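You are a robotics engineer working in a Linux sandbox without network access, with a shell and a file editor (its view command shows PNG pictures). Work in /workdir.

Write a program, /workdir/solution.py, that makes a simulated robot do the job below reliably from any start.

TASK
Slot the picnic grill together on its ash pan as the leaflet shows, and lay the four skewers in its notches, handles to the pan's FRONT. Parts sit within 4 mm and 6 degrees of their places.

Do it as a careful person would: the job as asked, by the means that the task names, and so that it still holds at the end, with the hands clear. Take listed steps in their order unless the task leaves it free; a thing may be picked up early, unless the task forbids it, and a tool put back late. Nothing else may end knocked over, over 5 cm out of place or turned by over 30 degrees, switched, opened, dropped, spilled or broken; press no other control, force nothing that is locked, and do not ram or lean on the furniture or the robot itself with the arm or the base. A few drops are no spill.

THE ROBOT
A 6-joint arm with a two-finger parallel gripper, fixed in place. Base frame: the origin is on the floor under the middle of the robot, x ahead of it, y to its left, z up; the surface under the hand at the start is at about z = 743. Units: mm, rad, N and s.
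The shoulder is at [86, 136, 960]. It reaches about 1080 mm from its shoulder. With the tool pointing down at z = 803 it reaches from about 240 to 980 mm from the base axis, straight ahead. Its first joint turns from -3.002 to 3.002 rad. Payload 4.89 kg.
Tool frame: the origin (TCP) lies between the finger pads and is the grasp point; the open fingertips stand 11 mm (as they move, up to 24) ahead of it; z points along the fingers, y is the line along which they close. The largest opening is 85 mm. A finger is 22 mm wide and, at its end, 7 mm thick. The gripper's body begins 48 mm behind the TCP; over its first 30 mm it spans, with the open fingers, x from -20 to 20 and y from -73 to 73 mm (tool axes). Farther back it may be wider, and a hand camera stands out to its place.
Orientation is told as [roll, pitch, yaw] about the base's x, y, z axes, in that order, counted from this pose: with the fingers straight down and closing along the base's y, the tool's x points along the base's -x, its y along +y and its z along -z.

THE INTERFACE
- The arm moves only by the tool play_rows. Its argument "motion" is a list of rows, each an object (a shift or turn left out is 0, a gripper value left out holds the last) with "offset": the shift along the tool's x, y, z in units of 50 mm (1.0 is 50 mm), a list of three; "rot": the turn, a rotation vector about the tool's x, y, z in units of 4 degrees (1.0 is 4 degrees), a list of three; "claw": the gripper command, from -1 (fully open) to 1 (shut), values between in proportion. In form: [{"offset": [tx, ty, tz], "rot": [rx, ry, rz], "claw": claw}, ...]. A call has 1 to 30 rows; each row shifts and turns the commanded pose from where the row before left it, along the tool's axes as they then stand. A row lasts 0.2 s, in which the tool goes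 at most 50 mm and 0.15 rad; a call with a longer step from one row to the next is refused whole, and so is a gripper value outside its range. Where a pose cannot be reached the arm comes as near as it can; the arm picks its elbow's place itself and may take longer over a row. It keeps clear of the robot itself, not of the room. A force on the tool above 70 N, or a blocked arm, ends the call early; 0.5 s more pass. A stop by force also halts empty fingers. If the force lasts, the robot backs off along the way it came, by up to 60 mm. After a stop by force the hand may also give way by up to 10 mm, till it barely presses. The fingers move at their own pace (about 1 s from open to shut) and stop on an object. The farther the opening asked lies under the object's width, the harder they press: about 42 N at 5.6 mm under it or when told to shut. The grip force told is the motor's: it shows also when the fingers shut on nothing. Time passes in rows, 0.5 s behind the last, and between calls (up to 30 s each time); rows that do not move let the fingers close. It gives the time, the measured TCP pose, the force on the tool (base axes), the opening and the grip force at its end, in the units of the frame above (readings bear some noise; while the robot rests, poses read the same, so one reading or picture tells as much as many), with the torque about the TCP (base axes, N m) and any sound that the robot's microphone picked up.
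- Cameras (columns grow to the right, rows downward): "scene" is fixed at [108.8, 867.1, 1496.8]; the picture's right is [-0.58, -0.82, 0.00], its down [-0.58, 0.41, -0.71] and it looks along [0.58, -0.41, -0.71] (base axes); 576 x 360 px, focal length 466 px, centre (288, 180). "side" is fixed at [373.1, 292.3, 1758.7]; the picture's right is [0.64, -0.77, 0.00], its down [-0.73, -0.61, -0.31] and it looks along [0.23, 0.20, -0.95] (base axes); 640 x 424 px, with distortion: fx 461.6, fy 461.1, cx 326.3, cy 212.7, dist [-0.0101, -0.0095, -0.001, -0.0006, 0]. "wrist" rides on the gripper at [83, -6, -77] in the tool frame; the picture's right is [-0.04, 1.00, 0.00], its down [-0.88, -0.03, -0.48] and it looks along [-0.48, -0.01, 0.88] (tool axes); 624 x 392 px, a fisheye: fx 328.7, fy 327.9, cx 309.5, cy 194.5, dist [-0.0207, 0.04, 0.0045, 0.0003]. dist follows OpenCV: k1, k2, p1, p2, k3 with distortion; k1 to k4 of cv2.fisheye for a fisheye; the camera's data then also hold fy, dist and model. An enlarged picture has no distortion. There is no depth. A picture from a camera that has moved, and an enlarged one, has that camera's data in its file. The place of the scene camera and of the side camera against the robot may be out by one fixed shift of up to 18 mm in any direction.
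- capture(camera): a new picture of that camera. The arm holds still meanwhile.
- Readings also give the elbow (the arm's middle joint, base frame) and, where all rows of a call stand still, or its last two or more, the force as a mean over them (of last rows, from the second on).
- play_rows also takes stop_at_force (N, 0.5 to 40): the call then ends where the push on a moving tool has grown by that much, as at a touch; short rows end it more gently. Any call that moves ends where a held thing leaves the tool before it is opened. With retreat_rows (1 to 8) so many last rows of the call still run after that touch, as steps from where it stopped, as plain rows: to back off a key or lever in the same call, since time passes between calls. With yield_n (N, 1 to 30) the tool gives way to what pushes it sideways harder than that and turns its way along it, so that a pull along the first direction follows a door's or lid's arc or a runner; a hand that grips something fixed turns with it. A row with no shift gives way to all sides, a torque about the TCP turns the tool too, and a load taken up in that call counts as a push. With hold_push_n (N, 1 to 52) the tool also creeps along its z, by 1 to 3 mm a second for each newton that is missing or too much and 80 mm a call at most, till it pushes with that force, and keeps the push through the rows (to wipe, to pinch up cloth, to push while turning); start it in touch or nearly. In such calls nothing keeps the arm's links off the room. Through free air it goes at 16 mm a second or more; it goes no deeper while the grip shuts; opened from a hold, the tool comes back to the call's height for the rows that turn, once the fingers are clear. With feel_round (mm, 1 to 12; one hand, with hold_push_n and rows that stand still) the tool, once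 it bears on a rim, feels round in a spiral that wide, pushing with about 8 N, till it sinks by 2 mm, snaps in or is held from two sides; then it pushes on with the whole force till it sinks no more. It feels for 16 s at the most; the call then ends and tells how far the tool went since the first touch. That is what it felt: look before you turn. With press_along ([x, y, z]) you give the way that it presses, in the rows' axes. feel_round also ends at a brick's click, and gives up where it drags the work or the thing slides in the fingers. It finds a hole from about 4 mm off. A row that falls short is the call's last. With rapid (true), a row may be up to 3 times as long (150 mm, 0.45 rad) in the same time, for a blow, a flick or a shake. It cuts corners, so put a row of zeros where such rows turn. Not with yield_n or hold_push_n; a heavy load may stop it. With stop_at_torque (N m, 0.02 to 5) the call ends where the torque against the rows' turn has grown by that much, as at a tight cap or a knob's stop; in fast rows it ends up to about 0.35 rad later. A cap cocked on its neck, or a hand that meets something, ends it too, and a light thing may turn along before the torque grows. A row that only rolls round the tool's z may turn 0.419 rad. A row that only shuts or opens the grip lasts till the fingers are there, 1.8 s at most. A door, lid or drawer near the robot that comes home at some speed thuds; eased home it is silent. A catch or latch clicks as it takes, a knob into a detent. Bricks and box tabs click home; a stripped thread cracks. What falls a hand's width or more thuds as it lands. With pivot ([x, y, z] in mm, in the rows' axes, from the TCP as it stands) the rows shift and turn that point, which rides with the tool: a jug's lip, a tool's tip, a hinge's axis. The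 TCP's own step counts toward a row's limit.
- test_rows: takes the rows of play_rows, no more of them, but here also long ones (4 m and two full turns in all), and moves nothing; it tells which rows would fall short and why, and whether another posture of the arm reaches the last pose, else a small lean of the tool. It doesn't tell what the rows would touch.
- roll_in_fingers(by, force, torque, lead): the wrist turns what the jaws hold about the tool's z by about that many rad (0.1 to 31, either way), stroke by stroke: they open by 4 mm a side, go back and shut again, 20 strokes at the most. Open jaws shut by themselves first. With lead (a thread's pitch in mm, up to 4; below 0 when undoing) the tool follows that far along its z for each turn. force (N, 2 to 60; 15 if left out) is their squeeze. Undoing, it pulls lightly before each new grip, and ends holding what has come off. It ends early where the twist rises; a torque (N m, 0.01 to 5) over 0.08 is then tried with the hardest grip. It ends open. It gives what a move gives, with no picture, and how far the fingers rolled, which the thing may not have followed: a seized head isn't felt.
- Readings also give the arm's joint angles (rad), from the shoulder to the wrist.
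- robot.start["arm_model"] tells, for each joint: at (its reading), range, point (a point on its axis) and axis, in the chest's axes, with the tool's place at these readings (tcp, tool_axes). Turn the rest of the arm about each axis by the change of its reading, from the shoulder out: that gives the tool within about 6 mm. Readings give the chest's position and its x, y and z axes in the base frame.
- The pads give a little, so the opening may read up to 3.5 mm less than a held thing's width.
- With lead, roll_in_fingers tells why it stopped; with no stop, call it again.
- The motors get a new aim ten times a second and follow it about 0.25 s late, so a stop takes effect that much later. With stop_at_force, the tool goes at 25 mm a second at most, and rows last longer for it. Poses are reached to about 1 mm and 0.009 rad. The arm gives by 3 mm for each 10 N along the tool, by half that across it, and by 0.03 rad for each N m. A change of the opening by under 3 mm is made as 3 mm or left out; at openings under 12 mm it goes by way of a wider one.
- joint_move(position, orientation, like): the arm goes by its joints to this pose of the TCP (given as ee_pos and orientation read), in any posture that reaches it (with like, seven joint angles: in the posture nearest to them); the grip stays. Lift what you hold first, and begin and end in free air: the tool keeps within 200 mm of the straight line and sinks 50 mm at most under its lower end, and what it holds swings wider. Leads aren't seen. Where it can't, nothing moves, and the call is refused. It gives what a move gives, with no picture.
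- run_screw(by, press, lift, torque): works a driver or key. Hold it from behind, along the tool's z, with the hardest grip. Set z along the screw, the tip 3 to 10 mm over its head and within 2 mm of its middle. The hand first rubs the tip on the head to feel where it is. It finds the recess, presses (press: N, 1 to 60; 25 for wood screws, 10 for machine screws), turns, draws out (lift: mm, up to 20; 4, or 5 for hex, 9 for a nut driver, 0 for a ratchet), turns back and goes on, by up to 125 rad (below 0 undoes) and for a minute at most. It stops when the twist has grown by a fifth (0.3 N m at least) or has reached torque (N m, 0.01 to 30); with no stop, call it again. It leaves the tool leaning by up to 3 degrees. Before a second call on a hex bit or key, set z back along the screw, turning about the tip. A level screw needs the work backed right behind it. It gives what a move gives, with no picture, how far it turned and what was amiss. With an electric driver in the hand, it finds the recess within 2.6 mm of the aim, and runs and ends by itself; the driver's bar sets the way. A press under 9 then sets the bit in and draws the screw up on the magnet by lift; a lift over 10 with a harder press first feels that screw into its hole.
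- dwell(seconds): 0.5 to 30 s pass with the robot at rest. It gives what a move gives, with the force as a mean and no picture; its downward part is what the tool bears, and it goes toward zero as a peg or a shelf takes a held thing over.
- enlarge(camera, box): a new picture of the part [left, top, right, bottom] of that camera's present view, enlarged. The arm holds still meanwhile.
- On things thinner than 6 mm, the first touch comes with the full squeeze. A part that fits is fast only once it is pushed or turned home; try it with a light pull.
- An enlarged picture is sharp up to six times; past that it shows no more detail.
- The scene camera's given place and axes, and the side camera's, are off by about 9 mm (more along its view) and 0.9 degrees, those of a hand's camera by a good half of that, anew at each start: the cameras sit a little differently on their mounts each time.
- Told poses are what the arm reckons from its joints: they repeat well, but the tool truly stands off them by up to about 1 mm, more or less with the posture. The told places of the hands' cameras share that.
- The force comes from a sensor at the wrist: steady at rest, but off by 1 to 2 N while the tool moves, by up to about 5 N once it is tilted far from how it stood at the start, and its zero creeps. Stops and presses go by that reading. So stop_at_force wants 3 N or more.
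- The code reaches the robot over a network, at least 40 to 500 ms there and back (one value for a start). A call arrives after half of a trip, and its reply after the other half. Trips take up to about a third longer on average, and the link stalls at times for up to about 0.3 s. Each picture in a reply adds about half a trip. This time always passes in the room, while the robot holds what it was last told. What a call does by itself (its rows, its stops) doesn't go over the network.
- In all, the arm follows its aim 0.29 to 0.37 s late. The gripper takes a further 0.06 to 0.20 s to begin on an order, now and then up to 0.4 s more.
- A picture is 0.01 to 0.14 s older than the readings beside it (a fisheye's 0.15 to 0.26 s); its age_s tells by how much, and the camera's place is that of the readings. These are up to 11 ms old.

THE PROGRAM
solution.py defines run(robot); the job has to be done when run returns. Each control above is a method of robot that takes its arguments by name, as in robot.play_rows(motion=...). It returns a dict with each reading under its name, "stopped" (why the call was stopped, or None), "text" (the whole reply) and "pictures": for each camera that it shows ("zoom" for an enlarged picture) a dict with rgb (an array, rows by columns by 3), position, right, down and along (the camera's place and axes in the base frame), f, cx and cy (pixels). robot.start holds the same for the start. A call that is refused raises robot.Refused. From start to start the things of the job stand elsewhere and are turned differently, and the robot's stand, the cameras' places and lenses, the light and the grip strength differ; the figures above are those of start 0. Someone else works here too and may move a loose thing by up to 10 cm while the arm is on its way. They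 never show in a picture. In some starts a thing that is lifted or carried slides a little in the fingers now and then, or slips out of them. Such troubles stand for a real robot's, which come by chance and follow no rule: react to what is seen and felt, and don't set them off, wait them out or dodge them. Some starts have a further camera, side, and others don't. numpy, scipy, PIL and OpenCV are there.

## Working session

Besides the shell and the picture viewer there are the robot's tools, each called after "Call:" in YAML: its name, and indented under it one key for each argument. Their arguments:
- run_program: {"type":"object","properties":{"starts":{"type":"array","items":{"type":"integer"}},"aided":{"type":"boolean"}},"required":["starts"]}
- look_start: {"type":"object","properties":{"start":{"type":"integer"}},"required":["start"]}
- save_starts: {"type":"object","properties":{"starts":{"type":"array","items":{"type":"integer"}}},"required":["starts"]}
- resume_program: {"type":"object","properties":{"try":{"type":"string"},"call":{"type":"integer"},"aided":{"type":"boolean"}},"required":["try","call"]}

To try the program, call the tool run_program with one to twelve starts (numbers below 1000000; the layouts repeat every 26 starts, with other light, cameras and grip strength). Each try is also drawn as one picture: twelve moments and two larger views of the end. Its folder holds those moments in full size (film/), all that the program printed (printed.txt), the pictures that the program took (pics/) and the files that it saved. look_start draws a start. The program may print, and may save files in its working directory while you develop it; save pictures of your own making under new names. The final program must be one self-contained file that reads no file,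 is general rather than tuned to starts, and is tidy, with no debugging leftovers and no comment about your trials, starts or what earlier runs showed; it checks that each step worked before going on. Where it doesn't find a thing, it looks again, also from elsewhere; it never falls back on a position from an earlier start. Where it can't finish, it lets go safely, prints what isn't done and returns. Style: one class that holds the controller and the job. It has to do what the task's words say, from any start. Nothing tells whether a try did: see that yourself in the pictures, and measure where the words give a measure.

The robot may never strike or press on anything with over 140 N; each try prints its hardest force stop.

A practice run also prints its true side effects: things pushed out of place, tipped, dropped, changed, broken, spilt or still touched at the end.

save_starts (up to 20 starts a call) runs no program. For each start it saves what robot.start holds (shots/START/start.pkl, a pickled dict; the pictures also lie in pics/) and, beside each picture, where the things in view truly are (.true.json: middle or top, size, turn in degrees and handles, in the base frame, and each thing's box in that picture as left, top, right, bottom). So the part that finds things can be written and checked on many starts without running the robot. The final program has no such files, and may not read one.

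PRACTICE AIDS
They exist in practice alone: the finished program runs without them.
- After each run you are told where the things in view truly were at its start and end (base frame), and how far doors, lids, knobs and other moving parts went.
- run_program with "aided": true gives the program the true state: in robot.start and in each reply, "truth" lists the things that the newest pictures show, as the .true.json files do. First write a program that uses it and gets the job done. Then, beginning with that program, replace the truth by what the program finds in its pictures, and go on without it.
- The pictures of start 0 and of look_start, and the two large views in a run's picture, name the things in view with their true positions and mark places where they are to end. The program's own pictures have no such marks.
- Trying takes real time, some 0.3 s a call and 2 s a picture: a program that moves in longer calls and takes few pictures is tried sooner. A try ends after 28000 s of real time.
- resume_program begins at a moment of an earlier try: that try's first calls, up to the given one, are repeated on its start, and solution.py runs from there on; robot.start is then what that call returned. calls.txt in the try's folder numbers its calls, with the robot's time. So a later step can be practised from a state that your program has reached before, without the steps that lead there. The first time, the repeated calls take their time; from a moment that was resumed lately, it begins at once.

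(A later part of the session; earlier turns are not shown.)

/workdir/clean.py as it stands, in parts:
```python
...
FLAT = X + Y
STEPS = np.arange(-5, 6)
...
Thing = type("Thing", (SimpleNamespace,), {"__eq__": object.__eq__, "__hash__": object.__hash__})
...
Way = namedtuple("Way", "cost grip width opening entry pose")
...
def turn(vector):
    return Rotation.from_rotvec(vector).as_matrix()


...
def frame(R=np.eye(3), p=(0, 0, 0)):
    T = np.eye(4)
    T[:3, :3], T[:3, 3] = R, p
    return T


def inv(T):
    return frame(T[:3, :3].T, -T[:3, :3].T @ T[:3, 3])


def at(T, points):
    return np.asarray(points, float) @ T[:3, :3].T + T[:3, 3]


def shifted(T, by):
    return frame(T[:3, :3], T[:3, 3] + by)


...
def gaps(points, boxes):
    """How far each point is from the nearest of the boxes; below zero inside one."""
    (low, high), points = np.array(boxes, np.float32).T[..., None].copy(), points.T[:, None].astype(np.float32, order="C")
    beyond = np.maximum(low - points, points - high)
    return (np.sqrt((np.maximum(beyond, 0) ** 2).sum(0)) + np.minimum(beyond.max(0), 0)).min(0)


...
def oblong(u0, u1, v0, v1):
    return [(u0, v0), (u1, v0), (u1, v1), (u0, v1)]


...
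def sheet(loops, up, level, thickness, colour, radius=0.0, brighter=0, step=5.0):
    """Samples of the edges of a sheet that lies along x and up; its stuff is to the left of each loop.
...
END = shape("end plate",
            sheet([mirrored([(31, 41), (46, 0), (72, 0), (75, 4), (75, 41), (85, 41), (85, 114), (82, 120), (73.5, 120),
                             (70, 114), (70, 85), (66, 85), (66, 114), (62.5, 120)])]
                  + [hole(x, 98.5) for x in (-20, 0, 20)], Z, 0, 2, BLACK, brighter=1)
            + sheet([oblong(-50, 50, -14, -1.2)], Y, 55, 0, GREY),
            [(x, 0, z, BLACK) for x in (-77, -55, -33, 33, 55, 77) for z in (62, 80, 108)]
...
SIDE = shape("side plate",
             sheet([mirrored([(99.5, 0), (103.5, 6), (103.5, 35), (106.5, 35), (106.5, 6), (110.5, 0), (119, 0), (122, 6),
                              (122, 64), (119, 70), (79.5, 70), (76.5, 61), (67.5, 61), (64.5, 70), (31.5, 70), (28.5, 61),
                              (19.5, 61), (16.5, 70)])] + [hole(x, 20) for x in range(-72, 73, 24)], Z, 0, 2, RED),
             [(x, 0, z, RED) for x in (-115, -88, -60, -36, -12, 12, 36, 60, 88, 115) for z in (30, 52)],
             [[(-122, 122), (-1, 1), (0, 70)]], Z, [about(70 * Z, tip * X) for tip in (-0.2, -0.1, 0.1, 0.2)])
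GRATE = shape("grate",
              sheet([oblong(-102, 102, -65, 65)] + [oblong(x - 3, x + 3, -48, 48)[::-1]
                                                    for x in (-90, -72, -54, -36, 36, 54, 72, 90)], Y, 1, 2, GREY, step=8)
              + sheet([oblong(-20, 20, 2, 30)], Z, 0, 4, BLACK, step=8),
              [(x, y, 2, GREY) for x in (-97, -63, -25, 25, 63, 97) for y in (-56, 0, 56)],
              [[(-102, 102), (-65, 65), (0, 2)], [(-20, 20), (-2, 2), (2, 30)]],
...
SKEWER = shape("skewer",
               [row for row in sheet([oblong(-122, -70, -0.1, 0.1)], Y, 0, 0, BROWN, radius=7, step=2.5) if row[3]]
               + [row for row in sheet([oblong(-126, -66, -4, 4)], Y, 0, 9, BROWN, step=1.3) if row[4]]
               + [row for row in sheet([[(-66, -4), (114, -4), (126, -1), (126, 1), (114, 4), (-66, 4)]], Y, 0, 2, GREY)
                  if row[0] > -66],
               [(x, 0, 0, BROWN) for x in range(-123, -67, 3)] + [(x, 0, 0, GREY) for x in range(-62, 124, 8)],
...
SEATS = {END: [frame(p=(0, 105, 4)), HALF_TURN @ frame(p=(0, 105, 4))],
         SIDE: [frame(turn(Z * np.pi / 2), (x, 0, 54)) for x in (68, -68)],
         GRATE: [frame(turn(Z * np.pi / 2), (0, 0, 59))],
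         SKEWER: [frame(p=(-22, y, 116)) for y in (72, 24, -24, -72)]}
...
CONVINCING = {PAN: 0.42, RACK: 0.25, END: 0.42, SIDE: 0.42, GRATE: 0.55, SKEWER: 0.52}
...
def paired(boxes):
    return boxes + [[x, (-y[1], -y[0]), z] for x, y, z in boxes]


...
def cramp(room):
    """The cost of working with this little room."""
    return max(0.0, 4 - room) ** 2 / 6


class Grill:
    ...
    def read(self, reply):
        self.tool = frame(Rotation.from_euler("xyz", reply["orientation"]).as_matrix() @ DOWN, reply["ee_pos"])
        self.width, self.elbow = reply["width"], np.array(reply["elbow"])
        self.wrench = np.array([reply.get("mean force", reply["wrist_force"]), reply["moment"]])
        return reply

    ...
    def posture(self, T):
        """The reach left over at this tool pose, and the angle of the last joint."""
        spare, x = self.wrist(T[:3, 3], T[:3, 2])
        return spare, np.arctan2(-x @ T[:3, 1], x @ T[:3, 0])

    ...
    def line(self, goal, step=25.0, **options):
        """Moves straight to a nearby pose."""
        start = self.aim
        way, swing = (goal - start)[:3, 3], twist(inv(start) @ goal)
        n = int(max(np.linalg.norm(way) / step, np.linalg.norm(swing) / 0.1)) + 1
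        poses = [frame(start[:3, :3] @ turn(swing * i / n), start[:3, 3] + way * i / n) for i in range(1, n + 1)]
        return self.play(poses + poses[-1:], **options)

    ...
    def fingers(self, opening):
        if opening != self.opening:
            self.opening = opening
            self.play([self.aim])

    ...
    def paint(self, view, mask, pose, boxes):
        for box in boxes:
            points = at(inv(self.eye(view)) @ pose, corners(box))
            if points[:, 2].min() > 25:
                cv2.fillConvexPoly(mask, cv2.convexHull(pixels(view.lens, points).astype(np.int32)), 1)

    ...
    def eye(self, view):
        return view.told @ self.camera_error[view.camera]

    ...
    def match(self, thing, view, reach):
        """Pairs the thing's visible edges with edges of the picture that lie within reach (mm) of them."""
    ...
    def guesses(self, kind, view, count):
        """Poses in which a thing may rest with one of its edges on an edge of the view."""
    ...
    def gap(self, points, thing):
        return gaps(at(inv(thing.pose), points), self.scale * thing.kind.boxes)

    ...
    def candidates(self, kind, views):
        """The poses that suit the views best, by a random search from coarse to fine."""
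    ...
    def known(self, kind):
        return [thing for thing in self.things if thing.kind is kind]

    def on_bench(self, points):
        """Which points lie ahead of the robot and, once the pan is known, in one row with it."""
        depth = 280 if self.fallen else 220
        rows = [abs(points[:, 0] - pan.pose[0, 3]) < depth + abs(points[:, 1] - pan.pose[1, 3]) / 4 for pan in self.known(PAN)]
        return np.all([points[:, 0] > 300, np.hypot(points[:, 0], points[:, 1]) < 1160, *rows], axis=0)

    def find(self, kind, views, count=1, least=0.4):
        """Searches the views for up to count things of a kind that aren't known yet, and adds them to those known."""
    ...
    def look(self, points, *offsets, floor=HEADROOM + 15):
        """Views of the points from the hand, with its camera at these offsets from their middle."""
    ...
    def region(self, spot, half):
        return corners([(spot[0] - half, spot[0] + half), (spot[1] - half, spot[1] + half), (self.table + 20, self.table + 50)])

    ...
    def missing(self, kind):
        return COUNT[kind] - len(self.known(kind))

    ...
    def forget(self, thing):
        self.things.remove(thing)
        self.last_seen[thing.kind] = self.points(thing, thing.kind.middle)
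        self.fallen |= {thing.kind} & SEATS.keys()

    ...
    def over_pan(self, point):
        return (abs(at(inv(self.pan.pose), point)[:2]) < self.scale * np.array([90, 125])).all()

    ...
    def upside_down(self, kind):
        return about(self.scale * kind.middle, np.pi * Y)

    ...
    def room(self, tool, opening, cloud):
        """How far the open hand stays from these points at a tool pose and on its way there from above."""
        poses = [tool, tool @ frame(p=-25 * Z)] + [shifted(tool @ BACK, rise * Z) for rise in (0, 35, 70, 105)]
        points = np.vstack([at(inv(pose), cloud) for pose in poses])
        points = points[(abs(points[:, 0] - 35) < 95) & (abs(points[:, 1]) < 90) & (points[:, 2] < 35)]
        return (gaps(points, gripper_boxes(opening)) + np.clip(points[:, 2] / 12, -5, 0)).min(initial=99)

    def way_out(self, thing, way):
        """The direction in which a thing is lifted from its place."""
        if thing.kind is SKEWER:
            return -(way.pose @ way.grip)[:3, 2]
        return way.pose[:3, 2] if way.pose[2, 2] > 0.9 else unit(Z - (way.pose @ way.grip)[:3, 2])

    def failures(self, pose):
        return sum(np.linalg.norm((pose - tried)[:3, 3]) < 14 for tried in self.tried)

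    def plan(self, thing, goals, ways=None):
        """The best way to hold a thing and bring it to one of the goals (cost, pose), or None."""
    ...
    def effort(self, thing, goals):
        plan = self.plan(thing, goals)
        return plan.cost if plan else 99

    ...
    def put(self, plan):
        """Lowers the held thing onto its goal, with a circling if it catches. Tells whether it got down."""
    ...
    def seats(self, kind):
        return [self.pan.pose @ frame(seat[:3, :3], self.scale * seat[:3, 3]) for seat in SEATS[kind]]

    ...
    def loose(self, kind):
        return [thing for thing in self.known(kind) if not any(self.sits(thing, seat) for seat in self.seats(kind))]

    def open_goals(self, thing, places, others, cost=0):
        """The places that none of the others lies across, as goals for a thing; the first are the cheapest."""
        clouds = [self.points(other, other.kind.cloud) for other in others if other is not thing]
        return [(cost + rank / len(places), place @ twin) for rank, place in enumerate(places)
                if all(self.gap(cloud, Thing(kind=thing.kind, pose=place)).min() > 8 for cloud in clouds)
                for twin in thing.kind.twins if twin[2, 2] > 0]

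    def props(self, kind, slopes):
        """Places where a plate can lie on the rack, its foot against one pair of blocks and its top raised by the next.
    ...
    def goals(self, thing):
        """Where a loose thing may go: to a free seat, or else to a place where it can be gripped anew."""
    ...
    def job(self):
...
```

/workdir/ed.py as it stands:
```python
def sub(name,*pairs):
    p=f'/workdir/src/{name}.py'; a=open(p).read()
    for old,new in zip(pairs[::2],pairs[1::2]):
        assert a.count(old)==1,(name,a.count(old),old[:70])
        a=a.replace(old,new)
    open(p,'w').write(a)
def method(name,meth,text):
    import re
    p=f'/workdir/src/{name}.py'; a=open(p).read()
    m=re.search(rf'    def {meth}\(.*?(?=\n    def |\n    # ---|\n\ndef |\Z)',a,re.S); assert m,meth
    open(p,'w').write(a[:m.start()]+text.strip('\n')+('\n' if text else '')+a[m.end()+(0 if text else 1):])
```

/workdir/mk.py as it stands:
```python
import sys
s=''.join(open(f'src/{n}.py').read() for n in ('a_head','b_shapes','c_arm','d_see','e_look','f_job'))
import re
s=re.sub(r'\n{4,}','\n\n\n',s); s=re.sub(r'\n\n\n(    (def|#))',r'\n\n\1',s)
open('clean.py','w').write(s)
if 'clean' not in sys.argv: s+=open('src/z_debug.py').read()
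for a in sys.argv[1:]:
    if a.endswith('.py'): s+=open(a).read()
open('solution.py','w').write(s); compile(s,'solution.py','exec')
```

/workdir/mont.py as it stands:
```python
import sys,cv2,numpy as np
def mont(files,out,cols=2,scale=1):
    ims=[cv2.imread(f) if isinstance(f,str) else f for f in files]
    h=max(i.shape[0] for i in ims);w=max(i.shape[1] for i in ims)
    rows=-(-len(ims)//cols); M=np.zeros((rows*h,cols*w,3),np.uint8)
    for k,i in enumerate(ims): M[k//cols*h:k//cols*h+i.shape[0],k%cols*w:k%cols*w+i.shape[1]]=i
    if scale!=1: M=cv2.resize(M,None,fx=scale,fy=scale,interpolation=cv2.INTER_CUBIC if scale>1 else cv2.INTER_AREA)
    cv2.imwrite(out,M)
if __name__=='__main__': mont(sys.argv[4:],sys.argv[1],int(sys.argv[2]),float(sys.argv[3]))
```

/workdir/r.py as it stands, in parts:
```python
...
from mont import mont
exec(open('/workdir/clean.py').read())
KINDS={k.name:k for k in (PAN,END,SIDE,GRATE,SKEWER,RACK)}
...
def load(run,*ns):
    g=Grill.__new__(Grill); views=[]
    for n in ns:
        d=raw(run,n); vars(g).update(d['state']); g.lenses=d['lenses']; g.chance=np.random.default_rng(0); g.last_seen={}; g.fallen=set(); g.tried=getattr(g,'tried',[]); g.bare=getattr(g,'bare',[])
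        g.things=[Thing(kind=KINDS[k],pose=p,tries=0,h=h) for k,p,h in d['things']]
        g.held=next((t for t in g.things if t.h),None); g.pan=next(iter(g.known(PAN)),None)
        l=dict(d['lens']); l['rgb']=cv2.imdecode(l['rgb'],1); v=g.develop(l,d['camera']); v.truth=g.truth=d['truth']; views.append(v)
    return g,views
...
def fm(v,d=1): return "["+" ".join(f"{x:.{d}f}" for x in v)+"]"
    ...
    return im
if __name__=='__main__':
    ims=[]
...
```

```bash
cd /workdir && cp clean.py before.py && python3 - <<'E'
import ed
ed.sub('b_shapes',
'''    (low, high), points = np.array(boxes, np.float32).T[..., None].copy(), points.T[:, None].astype(np.float32, order="C")
''','''    low, high = np.array(boxes, np.float32).T[..., None].copy()
    points = points.T[:, None].astype(np.float32, order="C")
''',
'''            rows += [[*(a + (i + 0.5) / n * (b - a)), *along, *outward, *through * thickness / 2, radius, colour, brighter]
                     for i in range(n)]''','''            rows += [[*(a + (i + 0.5) / n * (b - a)), *along, *outward, *through * thickness / 2,
                      radius, colour, brighter] for i in range(n)]''',
'''boxes=boxes, cloud=cloud, corners=corners(bounds),
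                 middle=''','''boxes=boxes, cloud=cloud,
                 corners=corners(bounds), middle=''',
'''134.3)[::-1]], Y, 12, 0, GREY,''','''134.3)[::-1]],
                  Y, 12, 0, GREY,''',
'''(110.5, 0), (119, 0), (122, 6),
                              (122, 64), (119, 70), (79.5, 70), (76.5, 61), (67.5, 61), (64.5, 70), (31.5, 70), (28.5, 61),
                              (19.5, 61), (16.5, 70)])] + [hole''','''(110.5, 0), (119, 0),
                              (122, 6), (122, 64), (119, 70), (79.5, 70), (76.5, 61), (67.5, 61), (64.5, 70),
                              (31.5, 70), (28.5, 61), (19.5, 61), (16.5, 70)])]
                   + [hole''',
'''              sheet([oblong(-102, 102, -65, 65)] + [oblong(x - 3, x + 3, -48, 48)[::-1]
                                                    for x in (-90, -72, -54, -36, 36, 54, 72, 90)], Y, 1, 2, GREY, step=8)''',
'''              sheet([oblong(-102, 102, -65, 65)]
                    + [oblong(x - 3, x + 3, -48, 48)[::-1] for x in (-90, -72, -54, -36, 36, 54, 72, 90)],
                    Y, 1, 2, GREY, step=8)''',
'''18 * X)] + [about(k''','''18 * X)]
              + [about(k''',
'''def hue(colours):
''','''def hue(colours):
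    """The typical ratio of each channel of these colours to their green."""
''',
'''def outline(opening):
''','''def outline(opening):
    """The outermost points of the gripper, in the tool frame."""
''',
'''def about(point, vector):
''','''def about(point, vector):
    """The turn about a point by a rotation vector."""
''')
ed.sub('c_arm',
'A pose in reach, at or near the point, turned part way from the start to the goal as the last joint allows.','A pose in reach, at or near the point, turned part way from start to goal as the last joint allows.',
'''"""Moves up, across above all the things, and down to the goal; only an empty hand crosses without feeling its way.

        A load that sags in the fingers and touches something on the way across is carried higher.''',
'''"""Moves up, across above all the things, and down to the goal. Tells whether it got there.

        Only an empty hand crosses without feeling its way. A load that touches something then is carried higher.''')
ed.sub('d_see',
'''            ends = [at(inv(self.eye(view)), self.points(match.thing, match.local + k * match.thing.kind.edges[match.found, 3:6]))
                    for k in (-5, 5)]
''','''            along = match.thing.kind.edges[match.found, 3:6]
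            ends = [at(inv(self.eye(view)), self.points(match.thing, match.local + k * along)) for k in (-5, 5)]
''',
'For each pixel, how far it is to an edge of this colour (in each of 8 directions) and to the colour itself.','How far each pixel is from an edge of this colour (in each of 8 directions) and from the colour itself.',
'''            edge = (strength > 3 * view.grain) & (strength ** 2 > 1.25 * (a + c)) & (np.hypot(a - c, 2 * b) > 0.7 * (a + c))
''','''            edge = (strength > 3 * view.grain) & (strength ** 2 > 1.25 * (a + c))
            edge &= np.hypot(a - c, 2 * b) > 0.7 * (a + c)
''',
'''                edge &= strength >= cv2.remap(strength, u + side * np.cos(across), v + side * np.sin(across), cv2.INTER_LINEAR)
''','''                beside = u + side * np.cos(across), v + side * np.sin(across)
                edge &= strength >= cv2.remap(strength, *beside, cv2.INTER_LINEAR)
''',
'''cv2.DIST_L2, 3) for mask in''','''cv2.DIST_L2, 3)
                    for mask in''',
'''        seen = (np.linalg.norm(normal, axis=1) > 0.3) & (abs((rays * half).sum(1)) >= 0.07 * np.linalg.norm(half, axis=1))
''','''        seen = np.linalg.norm(normal, axis=1) > 0.3
        seen &= abs((rays * half).sum(1)) >= 0.07 * np.linalg.norm(half, axis=1)
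''',
'''        across, lengthwise = ((slopes[..., :3] * np.stack([d[:, 0] ** 2, 2 * d[:, 0] * d[:, 1], d[:, 1] ** 2], 1)[:, None]).sum(2)
                              for d in (n, t))
''','''        across, lengthwise = ((slopes[..., :3] * np.stack([x ** 2, 2 * x * y, y ** 2], 1)[:, None]).sum(2)
                              for x, y in (n.T, t.T))
''',
'''0.7 * part.sum()) for part in parts''','''0.7 * part.sum())
                            for part in parts''',
'''views, blur) for i in range(0, len(poses), 1000)])''','''views, blur)
                                   for i in range(0, len(poses), 1000)])''',
'''.mean() < 0.5 for other in self.known''','''.mean() < 0.5
                   for other in self.known''',
'''        poses = np.concatenate([self.guesses(kind, view, 30000 // len(views)) for view in views * (1 + 4 * (kind in self.fallen))])
        middle = self.scale * kind.middle
        wobble = 0.008 if kind in self.fallen else 0.002
''','''        rounds, wobble = (5, 0.008) if kind in self.fallen else (1, 0.002)
        poses = np.concatenate([self.guesses(kind, view, 30000 // len(views)) for view in views * rounds])
        middle = self.scale * kind.middle
''',
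'''            likely = self.on_bench(centres) & (centres[:, 2] > self.table - 3) & ((poses[:, 2, 2] > 0) | (kind is not GRATE))
''','''            likely = self.on_bench(centres) & (centres[:, 2] > self.table - 3)
            likely &= (poses[:, 2, 2] > 0) | (kind is not GRATE)
''',
'''[view], blur) for thing, view in pairs)''','''[view], blur)
                        for thing, view in pairs)''',
'Slides things together over the table, if the views show them clearly better elsewhere. Tells whether they do.','Slides things together to where the views show them clearly better. Tells whether there is such a place.',
'''pan.pose[1, 3]) / 4 for pan in''','''pan.pose[1, 3]) / 4
                for pan in''',
'''            things = [Thing(kind=kind, pose=pose, tries=0) for pose in self.candidates(kind, [*map(self.remainder, views)])]
''','''            poses = self.candidates(kind, [*map(self.remainder, views)])
            things = [Thing(kind=kind, pose=pose, tries=0) for pose in poses]
''',
'''    def paint(self, view, mask, pose, boxes):
''','''    def paint(self, view, mask, pose, boxes):
        """Marks in the mask where boxes in this pose lie in the view."""
''',
'''    def eye(self, view):
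''','''    def eye(self, view):
        """The true pose of the camera that took a view."""
''',
'''    def points(self, thing, local=None):
''','''    def points(self, thing, local=None):
        """Where points of a thing's drawing, or else its corners, lie in the base frame."""
''')
ed.sub('e_look',
'''        return corners([(spot[0] - half, spot[0] + half), (spot[1] - half, spot[1] + half), (self.table + 20, self.table + 50)])
''','''        x, y = spot[:2]
        return corners([(x - half, x + half), (y - half, y + half), (self.table + 20, self.table + 50)])
''',
'''        views = self.look(self.region(spot, 105), (-140, 0, 360), (0, 150, 170), (40, 0, 220), (-150, -30, 160), floor=70)
''','''        offsets = (-140, 0, 360), (0, 150, 170), (40, 0, 220), (-150, -30, 160)
        views = self.look(self.region(spot, 105), *offsets, floor=70)
''',
'''"thing": grate}) for match in''','''"thing": grate})
                            for match in''',
'''camera)] for thing in group]''','''camera)]
                 for thing in group]''',
'Looks for the missing things of these kinds, farther and farther from the hint. Gives each find with its views.','Looks for the missing things of these kinds, ever farther from the hint. Gives the finds and their views.',
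'''        beside = frame(np.stack([np.cross(Z, away), -away, Z], 1), (grate.pose[:3, 3] + 128 * away) * FLAT + self.table * Z)
''','''        spot = (grate.pose[:3, 3] + 128 * away) * FLAT + self.table * Z
        beside = frame(np.stack([np.cross(Z, away), -away, Z], 1), spot)
''',
'''others).mean() - abs(offset[1] + 30) / 1500 - abs(side) / 3000
                 for side, offset in offsets.items()}
        sides = max(((a, b) for a in offsets for b in offsets if b - a > 130), key=lambda pair: merit[pair[0]] + merit[pair[1]])
''','''others).mean()
                 - abs(offset[1] + 30) / 1500 - abs(side) / 3000 for side, offset in offsets.items()}
        pairs = [(a, b) for a in offsets for b in offsets if b - a > 130]
        sides = max(pairs, key=lambda pair: merit[pair[0]] + merit[pair[1]])
''',
'Tool poses near the present one in which a fixed camera has a good sight of the held thing; the best first.','Nearby tool poses in which a fixed camera has a good sight of the held thing; the best first.',
'''            slide, slid = inv(self.tool) @ thing.pose @ self.grip, np.linalg.norm(self.points(thing) - expected, axis=1).max() > 2.5
''','''            slide = inv(self.tool) @ thing.pose @ self.grip
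            slid = np.linalg.norm(self.points(thing) - expected, axis=1).max() > 2.5
''',
'''    def forget(self, thing):
''','''    def forget(self, thing):
        """Gives up what is known of a thing's pose, so that it is searched for anew."""
''')
ed.sub('f_job',
'''        """Grips on the handle or the blade, with the fingertips more or less far under it."""
        spots = ((-85, 14, 27, 0), (-85, 14, 19, 0.3), (-105, 14, 23, 3), (-20, 8, 15, 2.5), (-45, 8, 15, 3), (15, 8, 15, 3))
        for spot, tilt, roll, under in product(spots, STEPS''','''        """Grips on the handle or the blade, with the fingertips more or less far under it.

        A spot holds its place along the skewer, the width there, the opening to come in with, and a cost.
        """
        handle = (-85, 14, 27, 0), (-85, 14, 19, 0.3), (-105, 14, 23, 3)
        blade = (-20, 8, 15, 2.5), (-45, 8, 15, 3), (15, 8, 15, 3)
        for spot, tilt, roll, under in product(handle + blade, STEPS''',
'''            cost = tilt ** 2 + (3 if width > 10 else 50) * roll ** 2 + (11 - bite) ** 2 * width ** 2 / 6000 + 6 * (1 - up[2])
''','''            cost = spot[3] + tilt ** 2 + (3 if width > 10 else 50) * roll ** 2
            cost += (11 - bite) ** 2 * width ** 2 / 6000 + 6 * (1 - up[2])
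''',
'Way(spot[3] + cost, frame','Way(cost, frame',
'''            yield Way(3 * tilt ** 2, foot @ frame(R, (3 + abs(R[2]) @ (11, 0, 24)) * Z), width, 24, thing.pose, thing.pose)
''','''            grip = foot @ frame(R, (3 + abs(R[2]) @ (11, 0, 24)) * Z)
            yield Way(3 * tilt ** 2, grip, width, 24, thing.pose, thing.pose)
''',
'''tip * X) @ inv(foot), base @ frame''','''tip * X) @ inv(foot),
                          base @ frame''',
'''                yield Way(cost, frame(R, tcp + (x - 11 * np.sign(tilt)) * X), width, min(width + 10, 85), thing.pose, thing.pose)
''','''                grip = frame(R, tcp + (x - 11 * np.sign(tilt)) * X)
                yield Way(cost, grip, width, min(width + 10, 85), thing.pose, thing.pose)
''',
'''        near, *beside = (cloud[(self.gap(cloud, Thing(kind=thing.kind, pose=pose)) < 200) & (cloud[:, 2] > pose[2, 3] - 130)]
''','''        near, *beside = (cloud[(self.gap(cloud, Thing(kind=thing.kind, pose=pose)) < 200)
                               & (cloud[:, 2] > pose[2, 3] - 130)]
''',
'''            entry, tool, out, by_edges = way.entry @ way.grip, way.pose @ way.grip, self.way_out(thing, way), way.width > 30
''','''            entry, tool = way.entry @ way.grip, way.pose @ way.grip
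            out, by_edges = self.way_out(thing, way), way.width > 30
''',
'''1e-3) + 0.05 * abs(self.posture(end)[1]),
                     goal, around) for (more''','''1e-3)
                     + 0.05 * abs(self.posture(end)[1]), goal, around) for (more''',
'''            cost += cramp(self.room(entry, way.opening, around)) + 10 * (gaps(at(inv(entry), around), paired([sweep])) < 0).any()
''','''            cost += cramp(self.room(entry, way.opening, around))
            cost += 10 * (gaps(at(inv(entry), around), paired([sweep])) < 0).any()
''',
'Draws a grate that is caught under the skewer rails slowly away, bearing on its tab so that the board stays.','Draws a grate out from under the skewer rails, bearing on its tab so that the board stays put.',
'''            if away @ (self.tool - rest)[:3, 3] > 15 or not self.line(shifted(self.aim, away * (away @ lack) + Z * lack), step=1):
''','''            onward = shifted(self.aim, away * (away @ lack) + Z * lack)
            if away @ (self.tool - rest)[:3, 3] > 15 or not self.line(onward, step=1):
''',
'Carries the held thing to just above its goal, minding where the grill is and how the thing sits in the fingers.','Carries the held thing to just above its goal, minding where the grill is and how the grip has slid.',
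'''                if self.held and (self.tool - plan.goal @ self.grip)[2, 3] < (7 if self.over_pan(plan.goal[:3, 3]) else 25):
''','''                short = (self.tool - plan.goal @ self.grip)[2, 3]
                if self.held and short < (7 if self.over_pan(plan.goal[:3, 3]) else 25):
''',
'''        for skewer in sorted(self.known(SKEWER), key=lambda skewer: np.linalg.norm((skewer.pose - self.pan.pose)[:3, 3]))[:2]:
''','''        nearest = sorted(self.known(SKEWER), key=lambda skewer: np.linalg.norm((skewer.pose - self.pan.pose)[:3, 3]))
        plates = [Thing(kind=kind, pose=seat) for kind in (END, SIDE) for seat in self.seats(kind)]
        for skewer in nearest[:2]:
''',
'''present + [Thing(kind=kind, pose=seat) for kind in (END, SIDE) for seat in self.seats(kind)]''','present + plates',
'''                yield [frame(flat @ turn(X * slope),
                             self.points(rack, (0, y, max(12, 35 - (2 * run + 5) * np.tan(slope)))) + self.scale * run * ahead)
                       for slope in slopes]''','''                feet = [self.points(rack, (0, y, max(12, 35 - (2 * run + 5) * np.tan(slope)))) for slope in slopes]
                yield [frame(flat @ turn(X * slope), foot + self.scale * run * ahead)
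                       for slope, foot in zip(slopes, feet)]''',
'Where a lying plate can be slid to, each place with the effort of getting it from there to one of the goals.','Where a lying plate can be slid to, each place with the effort of getting it from there to a goal.',
'''            stops += self.open_goals(thing, [place @ self.upside_down(kind) for place, in self.props(kind, [0.58])], plates, 16)
''','''            places = [place @ self.upside_down(kind) for place, in self.props(kind, [0.58])]
            stops += self.open_goals(thing, places, plates, 16)
''',
'''key=lambda thing: min(30, self.effort(thing, self.goals(thing))) + thing.tries)''','''key=lambda each: min(30, self.effort(each, self.goals(each))) + each.tries)''',
'''    def job(self):
''','''    def job(self):
        """Takes the leaflet's steps in order, each until the pictures show it done."""
''',
'except (RuntimeError, self.robot.Refused) as trouble:','except (RuntimeError, ValueError, LookupError, self.robot.Refused) as trouble:',
'''    def failures(self, pose):
''','''    def failures(self, pose):
        """How often a grip or a slide near this pose has been attempted already."""
''')
E
python3 mk.py clean; awk 'length>120 {print NR": "length": "$0}' solution.py; wc -l solution.py; diff before.py solution.py | grep -c '^[<>]'
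python3 - <<'E'
# undefined-name and unused check
import ast,builtins,symtable,re
s=open('/workdir/solution.py').read()
t=symtable.symtable(s,'s','exec'); G={x.get_name() for x in t.get_symbols() if x.is_assigned() or x.is_imported() or x.is_namespace()}
def walk(t):
    for x in t.get_symbols():
        if x.is_global() and x.is_referenced() and x.get_name() not in G and not hasattr(builtins,x.get_name()): print('undef',t.get_name(),x.get_name())
    for c in t.get_children(): walk(c)
walk(t)
for n in G|set(re.findall(r'    def (\w+)',s)):
    if len(re.findall(r'\b'+n+r'\b',s))<2: print('unused',n)
print(re.findall(r'(?i).*(truth|debug|open\(|trial|start \d|pickle).*',s))
E
```

```text
1474 solution.py
190
unused __init__
[]
```

```bash
cd /workdir && cat > t26.py <<'E'
# the tidied file must give the same results as before
import sys
src=open('r.py').read().replace("/workdir/clean.py",sys.argv[1]).replace("__name__=='__main__'","False")
exec(src)
import re
out=[]
for run,ns in (('029_start248',(11,12,13)),('029_start248',(14,15,16))):
    g,v=load(run,*ns)
    for k in (SIDE,END,SKEWER):
        if g.missing(k): out.append([fm(t.pose[:3,3],3) for t in g.find(k,v,g.missing(k),CONVINCING[k])])
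for run,n in (('029_start248',46),('029_start229',50),('029_start229',58)):
    g,v=load(run,n); g.held=None
    for th in g.things:
        if th.kind in SEATS and th in g.loose(th.kind):
            goals=g.goals(th); out.append((th.kind.name,len(goals),round(float(sum(p.sum()+c for c,p in goals)),3),round(g.effort(th,goals),5)))
    out.append(round(float(sum(p.sum() for pr in g.props(END,(0.25,0.05)) for p in pr)),3))
print(*out,sep='\n')
E
python3 t26.py /workdir/before.py > a.txt & python3 t26.py /workdir/clean.py > b.txt; wait; diff a.txt b.txt && echo SAME; wc -l a.txt; tail -12 b.txt; md5sum solution.py clean.py
```

```text
SAME
31 a.txt
('skewer', 6, 9297.347, np.float64(0.13162))
('skewer', 6, 9297.347, np.float64(0.07754))
('end plate', 7, 14465.308, np.float64(2.63542))
12416.109
('grate', 2, 3442.187, np.float64(12.04062))
('side plate', 4, 6865.306, np.float64(0.67676))
('side plate', 4, 6865.306, np.float64(0.22619))
('skewer', 6, 9298.063, np.float64(2.02456))
('skewer', 6, 9298.063, np.float64(1.88342))
('skewer', 6, 9298.063, np.float64(0.13167))
('skewer', 6, 9298.063, np.float64(0.0776))
12416.109
12ef8d02bfea072e52a6c6786a8b7d79  solution.py
12ef8d02bfea072e52a6c6786a8b7d79  clean.py
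```

Call:
run_program:
  starts: [251,252,253,254,255,256,257,258]

```text
start 251: the program ran to its end; ended at 1033 s after 393 calls; force stops 0; side effects: none; picture: runs/030_start251/film.png
truly, at the start (base frame, mm): steel ash pan middle [579.0, 332.0, 756.0], turned -79.0 degrees; black end plate middle [537.0, 760.0, 810.0], turned 5.0 degrees; red side plate middle [568.0, 602.0, 784.0], turned -180.0 degrees; black end plate middle [544.0, 691.0, 810.0], turned 5.0 degrees; red side plate middle [557.0, 554.0, 784.0], turned -175.0 degrees; fire grate middle [664.0, -52.0, 762.0], turned -167.0 degrees; flat skewer middle [623.0, 132.0, 761.0], turned -77.0 degrees; flat skewer middle [631.0, 99.0, 761.0], turned -77.0 degrees; flat skewer middle [667.0, 81.0, 761.0], turned 105.0 degrees; flat skewer middle [641.0, 45.0, 761.0], turned -74.0 degrees; plate rack middle [547.0, 661.0, 754.0], turned -85.0 degrees
truly, at the end (base frame, mm): steel ash pan middle [580.0, 305.0, 756.0], turned -80.0 degrees; black end plate middle [563.0, 410.0, 805.0], turned 10.0 degrees; red side plate middle [508.0, 293.0, 832.0], turned 100.0 degrees; black end plate middle [598.0, 200.0, 805.0], turned -170.0 degrees; red side plate middle [653.0, 317.0, 832.0], turned -81.0 degrees; fire grate middle [581.0, 305.0, 816.0], turned -80.0 degrees; flat skewer middle [571.0, 224.0, 861.0], turned -80.0 degrees; flat skewer middle [552.0, 327.0, 861.0], turned -80.0 degrees; flat skewer middle [563.0, 276.0, 861.0], turned -80.0 degrees; flat skewer middle [545.0, 378.0, 861.0], turned -80.0 degrees; picnic grill leaflet middle [927.0, 371.0, 869.0], turned -91.0 degrees; plate rack middle [546.0, 662.0, 754.0], turned -85.0 degrees; skewer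 board middle [649.0, 18.0, 748.0], turned -77.0 degrees
The grill is built and the four skewers lie in its notches.

start 252: the program ran to its end; ended at 1900 s after 711 calls; force stops 0; side effects: none; picture: runs/030_start252/film.png
truly, at the start (base frame, mm): steel ash pan middle [536.0, 358.0, 759.0], turned -82.0 degrees; black end plate middle [559.0, 780.0, 811.0], turned 7.0 degrees; red side plate middle [574.0, 650.0, 786.0], turned -173.0 degrees; black end plate middle [566.0, 714.0, 811.0], turned 7.0 degrees; red side plate middle [582.0, 584.0, 786.0], turned -173.0 degrees; fire grate middle [568.0, -7.0, 764.0], turned 179.0 degrees; flat skewer middle [577.0, 196.0, 763.0], turned -104.0 degrees; flat skewer middle [572.0, 148.0, 763.0], turned -91.0 degrees; flat skewer middle [577.0, 112.0, 763.0], turned -91.0 degrees; flat skewer middle [570.0, 80.0, 763.0], turned -91.0 degrees; plate rack middle [570.0, 686.0, 758.0], turned -83.0 degrees
truly, at the end (base frame, mm): steel ash pan middle [537.0, 358.0, 759.0], turned -82.0 degrees; black end plate middle [523.0, 458.0, 806.0], turned 8.0 degrees; red side plate middle [468.0, 348.0, 832.0], turned 98.0 degrees; black end plate middle [551.0, 258.0, 806.0], turned -172.0 degrees; red side plate middle [606.0, 368.0, 832.0], turned 98.0 degrees; fire grate middle [537.0, 357.0, 816.0], turned -82.0 degrees; flat skewer middle [504.0, 427.0, 860.0], turned -82.0 degrees; flat skewer middle [511.0, 379.0, 860.0], turned -82.0 degrees; flat skewer middle [524.0, 281.0, 860.0], turned -81.0 degrees; flat skewer middle [518.0, 330.0, 860.0], turned -82.0 degrees; picnic grill leaflet middle [889.0, 424.0, 873.0], turned -97.0 degrees; plate rack middle [570.0, 686.0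, 758.0], turned -83.0 degrees; skewer board middle [570.0, 64.0, 751.0], turned -91.0 degrees
The grill is built and the four skewers lie in its notches.

start 253: the program ran to its end; ended at 941 s after 349 calls; force stops 0; side effects: none; picture: runs/030_start253/film.png
truly, at the start (base frame, mm): steel ash pan middle [551.0, 200.0, 767.0], turned -92.0 degrees; black end plate middle [545.0, 599.0, 817.0], turned 0.0 degrees; red side plate middle [546.0, 473.0, 792.0], turned -179.0 degrees; black end plate middle [545.0, 535.0, 817.0], turned 0.0 degrees; red side plate middle [546.0, 408.0, 792.0], turned -165.0 degrees; fire grate middle [555.0, -183.0, 773.0], turned -177.0 degrees; flat skewer middle [622.0, 25.0, 776.0], turned 101.0 degrees; flat skewer middle [546.0, -21.0, 774.0], turned -87.0 degrees; flat skewer middle [537.0, -52.0, 774.0], turned -86.0 degrees; flat skewer middle [550.0, -93.0, 774.0], turned -87.0 degrees; plate rack middle [545.0, 508.0, 765.0], turned -90.0 degrees
truly, at the end (base frame, mm): steel ash pan middle [551.0, 200.0, 767.0], turned -92.0 degrees; black end plate middle [555.0, 297.0, 812.0], turned -2.0 degrees; red side plate middle [484.0, 202.0, 837.0], turned 87.0 degrees; black end plate middle [546.0, 102.0, 812.0], turned 178.0 degrees; red side plate middle [618.0, 197.0, 837.0], turned 87.0 degrees; fire grate middle [550.0, 199.0, 822.0], turned -93.0 degrees; flat skewer middle [530.0, 225.0, 864.0], turned -92.0 degrees; flat skewer middle [526.0, 129.0, 864.0], turned -92.0 degrees; flat skewer middle [529.0, 176.0, 864.0], turned -92.0 degrees; flat skewer middle [532.0, 271.0, 864.0], turned -92.0 degrees; plate rack middle [545.0, 507.0, 765.0], turned -90.0 degrees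; picnic grill leaflet middle [914.0, 162.0, 881.0], turned -89.0 degrees; skewer board middle [551.0, -110.0, 761.0], turned -87.0 degrees
The grill is built and the four skewers lie in its notches.

start 254: the program ran to its end; ended at 868 s after 351 calls; force stops 0; side effects: none; picture: runs/030_start254/film.png
truly, at the start (base frame, mm): steel ash pan middle [622.0, 383.0, 750.0], turned -80.0 degrees; black end plate middle [555.0, 768.0, 801.0], turned 8.0 degrees; red side plate middle [566.0, 659.0, 776.0], turned -167.0 degrees; black end plate middle [564.0, 707.0, 801.0], turned -172.0 degrees; red side plate middle [577.0, 597.0, 776.0], turned -167.0 degrees; fire grate middle [629.0, -8.0, 755.0], turned -174.0 degrees; flat skewer middle [607.0, 191.0, 754.0], turned -84.0 degrees; flat skewer middle [611.0, 155.0, 754.0], turned -84.0 degrees; flat skewer middle [615.0, 119.0, 754.0], turned -84.0 degrees; flat skewer middle [619.0, 83.0, 754.0], turned -84.0 degrees; plate rack middle [568.0, 676.0, 748.0], turned -82.0 degrees
truly, at the end (base frame, mm): steel ash pan middle [622.0, 383.0, 750.0], turned -80.0 degrees; black end plate middle [604.0, 481.0, 796.0], turned 10.0 degrees; red side plate middle [554.0, 371.0, 821.0], turned -80.0 degrees; black end plate middle [639.0, 285.0, 796.0], turned -170.0 degrees; red side plate middle [689.0, 395.0, 821.0], turned 100.0 degrees; fire grate middle [622.0, 382.0, 806.0], turned 100.0 degrees; flat skewer middle [587.0, 450.0, 849.0], turned -80.0 degrees; flat skewer middle [595.0, 402.0, 849.0], turned -80.0 degrees; flat skewer middle [605.0, 355.0, 849.0], turned -80.0 degrees; flat skewer middle [613.0, 307.0, 849.0], turned -80.0 degrees; picnic grill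 leaflet middle [923.0, 354.0, 864.0], turned -96.0 degrees; plate rack middle [568.0, 676.0, 748.0], turned -82.0 degrees; skewer board middle [620.0, 66.0, 742.0], turned -84.0 degrees
The grill is built and the four skewers lie in its notches.

start 255: the program ran to its end; ended at 941 s after 385 calls; force stops 0; side effects: none; picture: runs/030_start255/film.png
truly, at the start (base frame, mm): steel ash pan middle [746.0, 179.0, 752.0], turned -93.0 degrees; black end plate middle [791.0, 573.0, 804.0], turned -1.0 degrees; red side plate middle [799.0, 447.0, 779.0], turned 15.0 degrees; black end plate middle [801.0, 509.0, 803.0], turned -178.0 degrees; red side plate middle [772.0, 395.0, 779.0], turned 179.0 degrees; fire grate middle [712.0, -210.0, 758.0], turned 178.0 degrees; flat skewer middle [725.0, 0.0, 757.0], turned -91.0 degrees; flat skewer middle [717.0, -31.0, 757.0], turned -86.0 degrees; flat skewer middle [703.0, -80.0, 757.0], turned -93.0 degrees; flat skewer middle [723.0, -109.0, 757.0], turned -91.0 degrees
truly, at the end (base frame, mm): steel ash pan middle [746.0, 179.0, 752.0], turned -93.0 degrees; black end plate middle [752.0, 278.0, 799.0], turned -3.0 degrees; red side plate middle [815.0, 175.0, 824.0], turned 87.0 degrees; black end plate middle [742.0, 80.0, 799.0], turned 177.0 degrees; red side plate middle [679.0, 182.0, 824.0], turned -93.0 degrees; fire grate middle [746.0, 178.0, 809.0], turned -93.0 degrees; flat skewer middle [726.0, 205.0, 851.0], turned -93.0 degrees; flat skewer middle [728.0, 253.0, 851.0], turned -93.0 degrees; flat skewer middle [723.0, 157.0, 851.0], turned -93.0 degrees; flat skewer middle [721.0, 108.0, 851.0], turned -93.0 degrees; plate rack middle [790.0, 481.0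, 751.0], turned -91.0 degrees; picnic grill leaflet middle [1108.0, 174.0, 867.0], turned -115.0 degrees
truly, parts that move: brown carton back bottom flap turns from 90 (shut) to 0 (open) degrees: 0 at the start, 0 to 0 on the way, 0 at the end; brown carton back wall turns from 90 (shut) to 0 (open) degrees: 178 at the start, 178 to 178 on the way, 178 at the end; brown carton right bottom flap turns from 90 (shut) to 0 (open) degrees: -0 at the start, -0 to -0 on the way, -0 at the end; brown carton right wall turns from 90 (shut) to 0 (open) degrees: 2 at the start, 2 to 2 on the way, 2 at the end
The grill is built and the four skewers lie in its notches.

start 256: the program ran to its end; ended at 1460 s after 473 calls; force stops 0; side effects: none; picture: runs/030_start256/film.png
truly, at the start (base frame, mm): steel ash pan middle [591.0, 312.0, 764.0], turned -91.0 degrees; black end plate middle [637.0, 709.0, 817.0], turned -6.0 degrees; red side plate middle [624.0, 579.0, 791.0], turned -6.0 degrees; black end plate middle [630.0, 643.0, 817.0], turned -6.0 degrees; red side plate middle [617.0, 513.0, 791.0], turned 174.0 degrees; fire grate middle [563.0, -46.0, 771.0], turned -4.0 degrees; flat skewer middle [576.0, 129.0, 770.0], turned -94.0 degrees; flat skewer middle [574.0, 97.0, 770.0], turned -94.0 degrees; flat skewer middle [571.0, 65.0, 770.0], turned -94.0 degrees; flat skewer middle [569.0, 34.0, 770.0], turned -94.0 degrees; plate rack middle [627.0, 615.0, 763.0], turned -96.0 degrees
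truly, at the end (base frame, mm): steel ash pan middle [591.0, 312.0, 764.0], turned -91.0 degrees; black end plate middle [593.0, 413.0, 812.0], turned -1.0 degrees; red side plate middle [522.0, 313.0, 837.0], turned 89.0 degrees; black end plate middle [590.0, 211.0, 812.0], turned 179.0 degrees; red side plate middle [661.0, 311.0, 837.0], turned -91.0 degrees; fire grate middle [591.0, 310.0, 822.0], turned -91.0 degrees; flat skewer middle [568.0, 336.0, 865.0], turned -91.0 degrees; flat skewer middle [567.0, 288.0, 865.0], turned -91.0 degrees; flat skewer middle [567.0, 239.0, 865.0], turned -90.0 degrees; flat skewer middle [571.0, 385.0, 865.0], turned -91.0 degrees; plate rack middle [627.0, 614.0, 763.0], turned -96.0 degrees; picnic grill leaflet middle [923.0, 276.0, 878.0], turned -91.0 degrees
The grill is built and the four skewers lie in its notches.

start 257: the program ran to its end; ended at 856 s after 348 calls; force stops 0; side effects: none; picture: runs/030_start257/film.png
truly, at the start (base frame, mm): steel ash pan middle [550.0, 216.0, 758.0], turned -90.0 degrees; black end plate middle [576.0, 631.0, 807.0], turned -11.0 degrees; red side plate middle [553.0, 510.0, 783.0], turned 169.0 degrees; black end plate middle [564.0, 569.0, 807.0], turned -11.0 degrees; red side plate middle [541.0, 448.0, 783.0], turned 169.0 degrees; fire grate middle [572.0, -147.0, 763.0], turned -175.0 degrees; flat skewer middle [543.0, 45.0, 760.0], turned -77.0 degrees; flat skewer middle [558.0, 4.0, 763.0], turned -85.0 degrees; flat skewer middle [561.0, -30.0, 763.0], turned -85.0 degrees; flat skewer middle [564.0, -63.0, 763.0], turned -86.0 degrees; skewer board middle [566.0, -78.0, 751.0], turned -85.0 degrees
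truly, at the end (base frame, mm): steel ash pan middle [550.0, 216.0, 758.0], turned -90.0 degrees; black end plate middle [551.0, 311.0, 802.0], turned 0.0 degrees; red side plate middle [485.0, 216.0, 826.0], turned 90.0 degrees; black end plate middle [551.0, 120.0, 802.0], turned 180.0 degrees; red side plate middle [616.0, 216.0, 826.0], turned -90.0 degrees; fire grate middle [550.0, 214.0, 812.0], turned -90.0 degrees; flat skewer middle [528.0, 238.0, 852.0], turned -90.0 degrees; flat skewer middle [529.0, 285.0, 852.0], turned -90.0 degrees; flat skewer middle [529.0, 146.0, 852.0], turned -90.0 degrees; flat skewer middle [528.0, 192.0, 852.0], turned -90.0 degrees; plate rack middle [559.0, 543.0, 756.0], turned -101.0 degrees; picnic grill leaflet middle [887.0, 241.0, 873.0], turned -91.0 degrees; skewer board middle [566.0, -78.0, 751.0], turned -85.0 degrees
The grill is built and the four skewers lie in its notches.

start 258: the program ran to its end; ended at 908 s after 364 calls; force stops 0; side effects: none; picture: runs/030_start258/film.png
truly, at the start (base frame, mm): steel ash pan middle [615.0, 450.0, 765.0], turned -79.0 degrees; black end plate middle [561.0, 877.0, 817.0], turned 9.0 degrees; red side plate middle [581.0, 748.0, 792.0], turned 9.0 degrees; black end plate middle [571.0, 811.0, 817.0], turned 9.0 degrees; red side plate middle [591.0, 682.0, 792.0], turned -171.0 degrees; fire grate middle [667.0, 75.0, 771.0], turned -170.0 degrees; flat skewer middle [636.0, 257.0, 769.0], turned -80.0 degrees; flat skewer middle [641.0, 224.0, 769.0], turned -80.0 degrees; flat skewer middle [647.0, 191.0, 769.0], turned -78.0 degrees; flat skewer middle [653.0, 158.0, 769.0], turned -80.0 degrees
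truly, at the end (base frame, mm): steel ash pan middle [615.0, 450.0, 765.0], turned -79.0 degrees; black end plate middle [596.0, 550.0, 812.0], turned 11.0 degrees; red side plate middle [547.0, 437.0, 838.0], turned 101.0 degrees; black end plate middle [635.0, 352.0, 812.0], turned -169.0 degrees; red side plate middle [684.0, 464.0, 838.0], turned -79.0 degrees; fire grate middle [615.0, 451.0, 823.0], turned 101.0 degrees; flat skewer middle [587.0, 470.0, 866.0], turned -79.0 degrees; flat skewer middle [578.0, 518.0, 866.0], turned -79.0 degrees; flat skewer middle [597.0, 422.0, 866.0], turned -79.0 degrees; flat skewer middle [607.0, 374.0, 866.0], turned -79.0 degrees; picnic grill leaflet middle [930.0, 533.0, 880.0], turned -94.0 degrees; plate rack middle [575.0, 784.0, 764.0], turned -81.0 degrees; skewer board middle [655.0, 143.0, 758.0], turned -80.0 degrees
The grill is built and the four skewers lie in its notches.
```

```bash
cd /workdir && cat chk.py && ls runs/030_start252 | head && python3 chk.py <<'E'
251 580 305 756 -80 563 410 805 508 293 832 598 200 805 653 317 832 581 305 816 571 224 861 552 327 861 563 276 861 545 378 861
252 537 358 759 -82 523 458 806 468 348 832 551 258 806 606 368 832 537 357 816 504 427 860 511 379 860 524 281 860 518 330 860
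253 551 200 767 -92 555 297 812 484 202 837 546 102 812 618 197 837 550 199 822 530 225 864 526 129 864 529 176 864 532 271 864
254 622 383 750 -80 604 481 796 554 371 821 639 285 796 689 395 821 622 382 806 587 450 849 595 402 849 605 355 849 613 307 849
255 746 179 752 -93 752 278 799 815 175 824 742 80 799 679 182 824 746 178 809 726 205 851 728 253 851 723 157 851 721 108 851
256 591 312 764 -91 593 413 812 522 313 837 590 211 812 661 311 837 591 310 822 568 336 865 567 288 865 567 239 865 571 385 865
257 550 216 758 -90 551 311 802 485 216 826 551 120 802 616 216 826 550 214 812 528 238 852 529 285 852 529 146 852 528 192 852
258 615 450 765 -79 596 550 812 547 437 838 635 352 812 684 464 838 615 451 823 587 470 866 578 518 866 597 422 866 607 374 866
E
grep -il "left the tool\|thud" runs/030_*/calls.txt; head -5 runs/030_start252/calls.txt | cut -c1-200
```

```text
# seat errors from the "truly, at the end" numbers: start, pan x y z yaw, then end side end side grate 4 skewers as x y z
import sys,numpy as np
EXP={'e':[(0,y,46) for y in(98.5,-98.5)],'s':[(x,0,71) for x in(68,-68)],'g':[(0,0,56)],'k':[(-22,y,98) for y in(72,24,-24,-72)]}
for l in sys.stdin:
    v=np.array(l.split(),float); o=v[1:4]; a=np.radians((v[4]+180)%180-90); P=(v[5:].reshape(-1,3)-o)@np.array([[np.cos(a),-np.sin(a),0],[np.sin(a),np.cos(a),0],[0,0,1]])
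    Q=np.array([min(EXP[k],key=lambda q:np.linalg.norm(p-q)) for k,p in zip('esesgkkkk',P)]); s=(P*Q).sum()/(Q*Q).sum(); E=P-s*Q; n=np.linalg.norm(E,axis=1)
    print(int(v[0]),'seats',len({tuple(q) for q in Q}),'scale %.3f max %.1f'%(s,n.max()),'esesgkkkk'[n.argmax()],E[n.argmax()].round(1))
calls.txt
film
film.png
pics
printed.txt
solution.py
251 seats 9 scale 1.074 max 2.0 k [ 1.8  0.6 -0.3]
252 seats 9 scale 1.028 max 1.2 k [-0.5 -1.1  0.3]
253 seats 9 scale 0.989 max 1.8 e [-1.6 -0.7 -0.5]
254 seats 9 scale 1.008 max 1.4 k [-1.1 -0.8  0.2]
255 seats 9 scale 1.009 max 1.7 s [ 1.5 -0.5  0.4]
256 seats 9 scale 1.027 max 2.1 g [ 0.  -2.   0.5]
257 seats 9 scale 0.963 max 2.0 g [ 0.  -2.   0.1]
258 seats 9 scale 1.028 max 1.6 e [ 0.9  1.2 -0.3]
1 3.1 s play_rows
2 3.2 s enlarge
3 6.2 s play_rows
4 6.3 s enlarge
5 9.3 s play_rows
```

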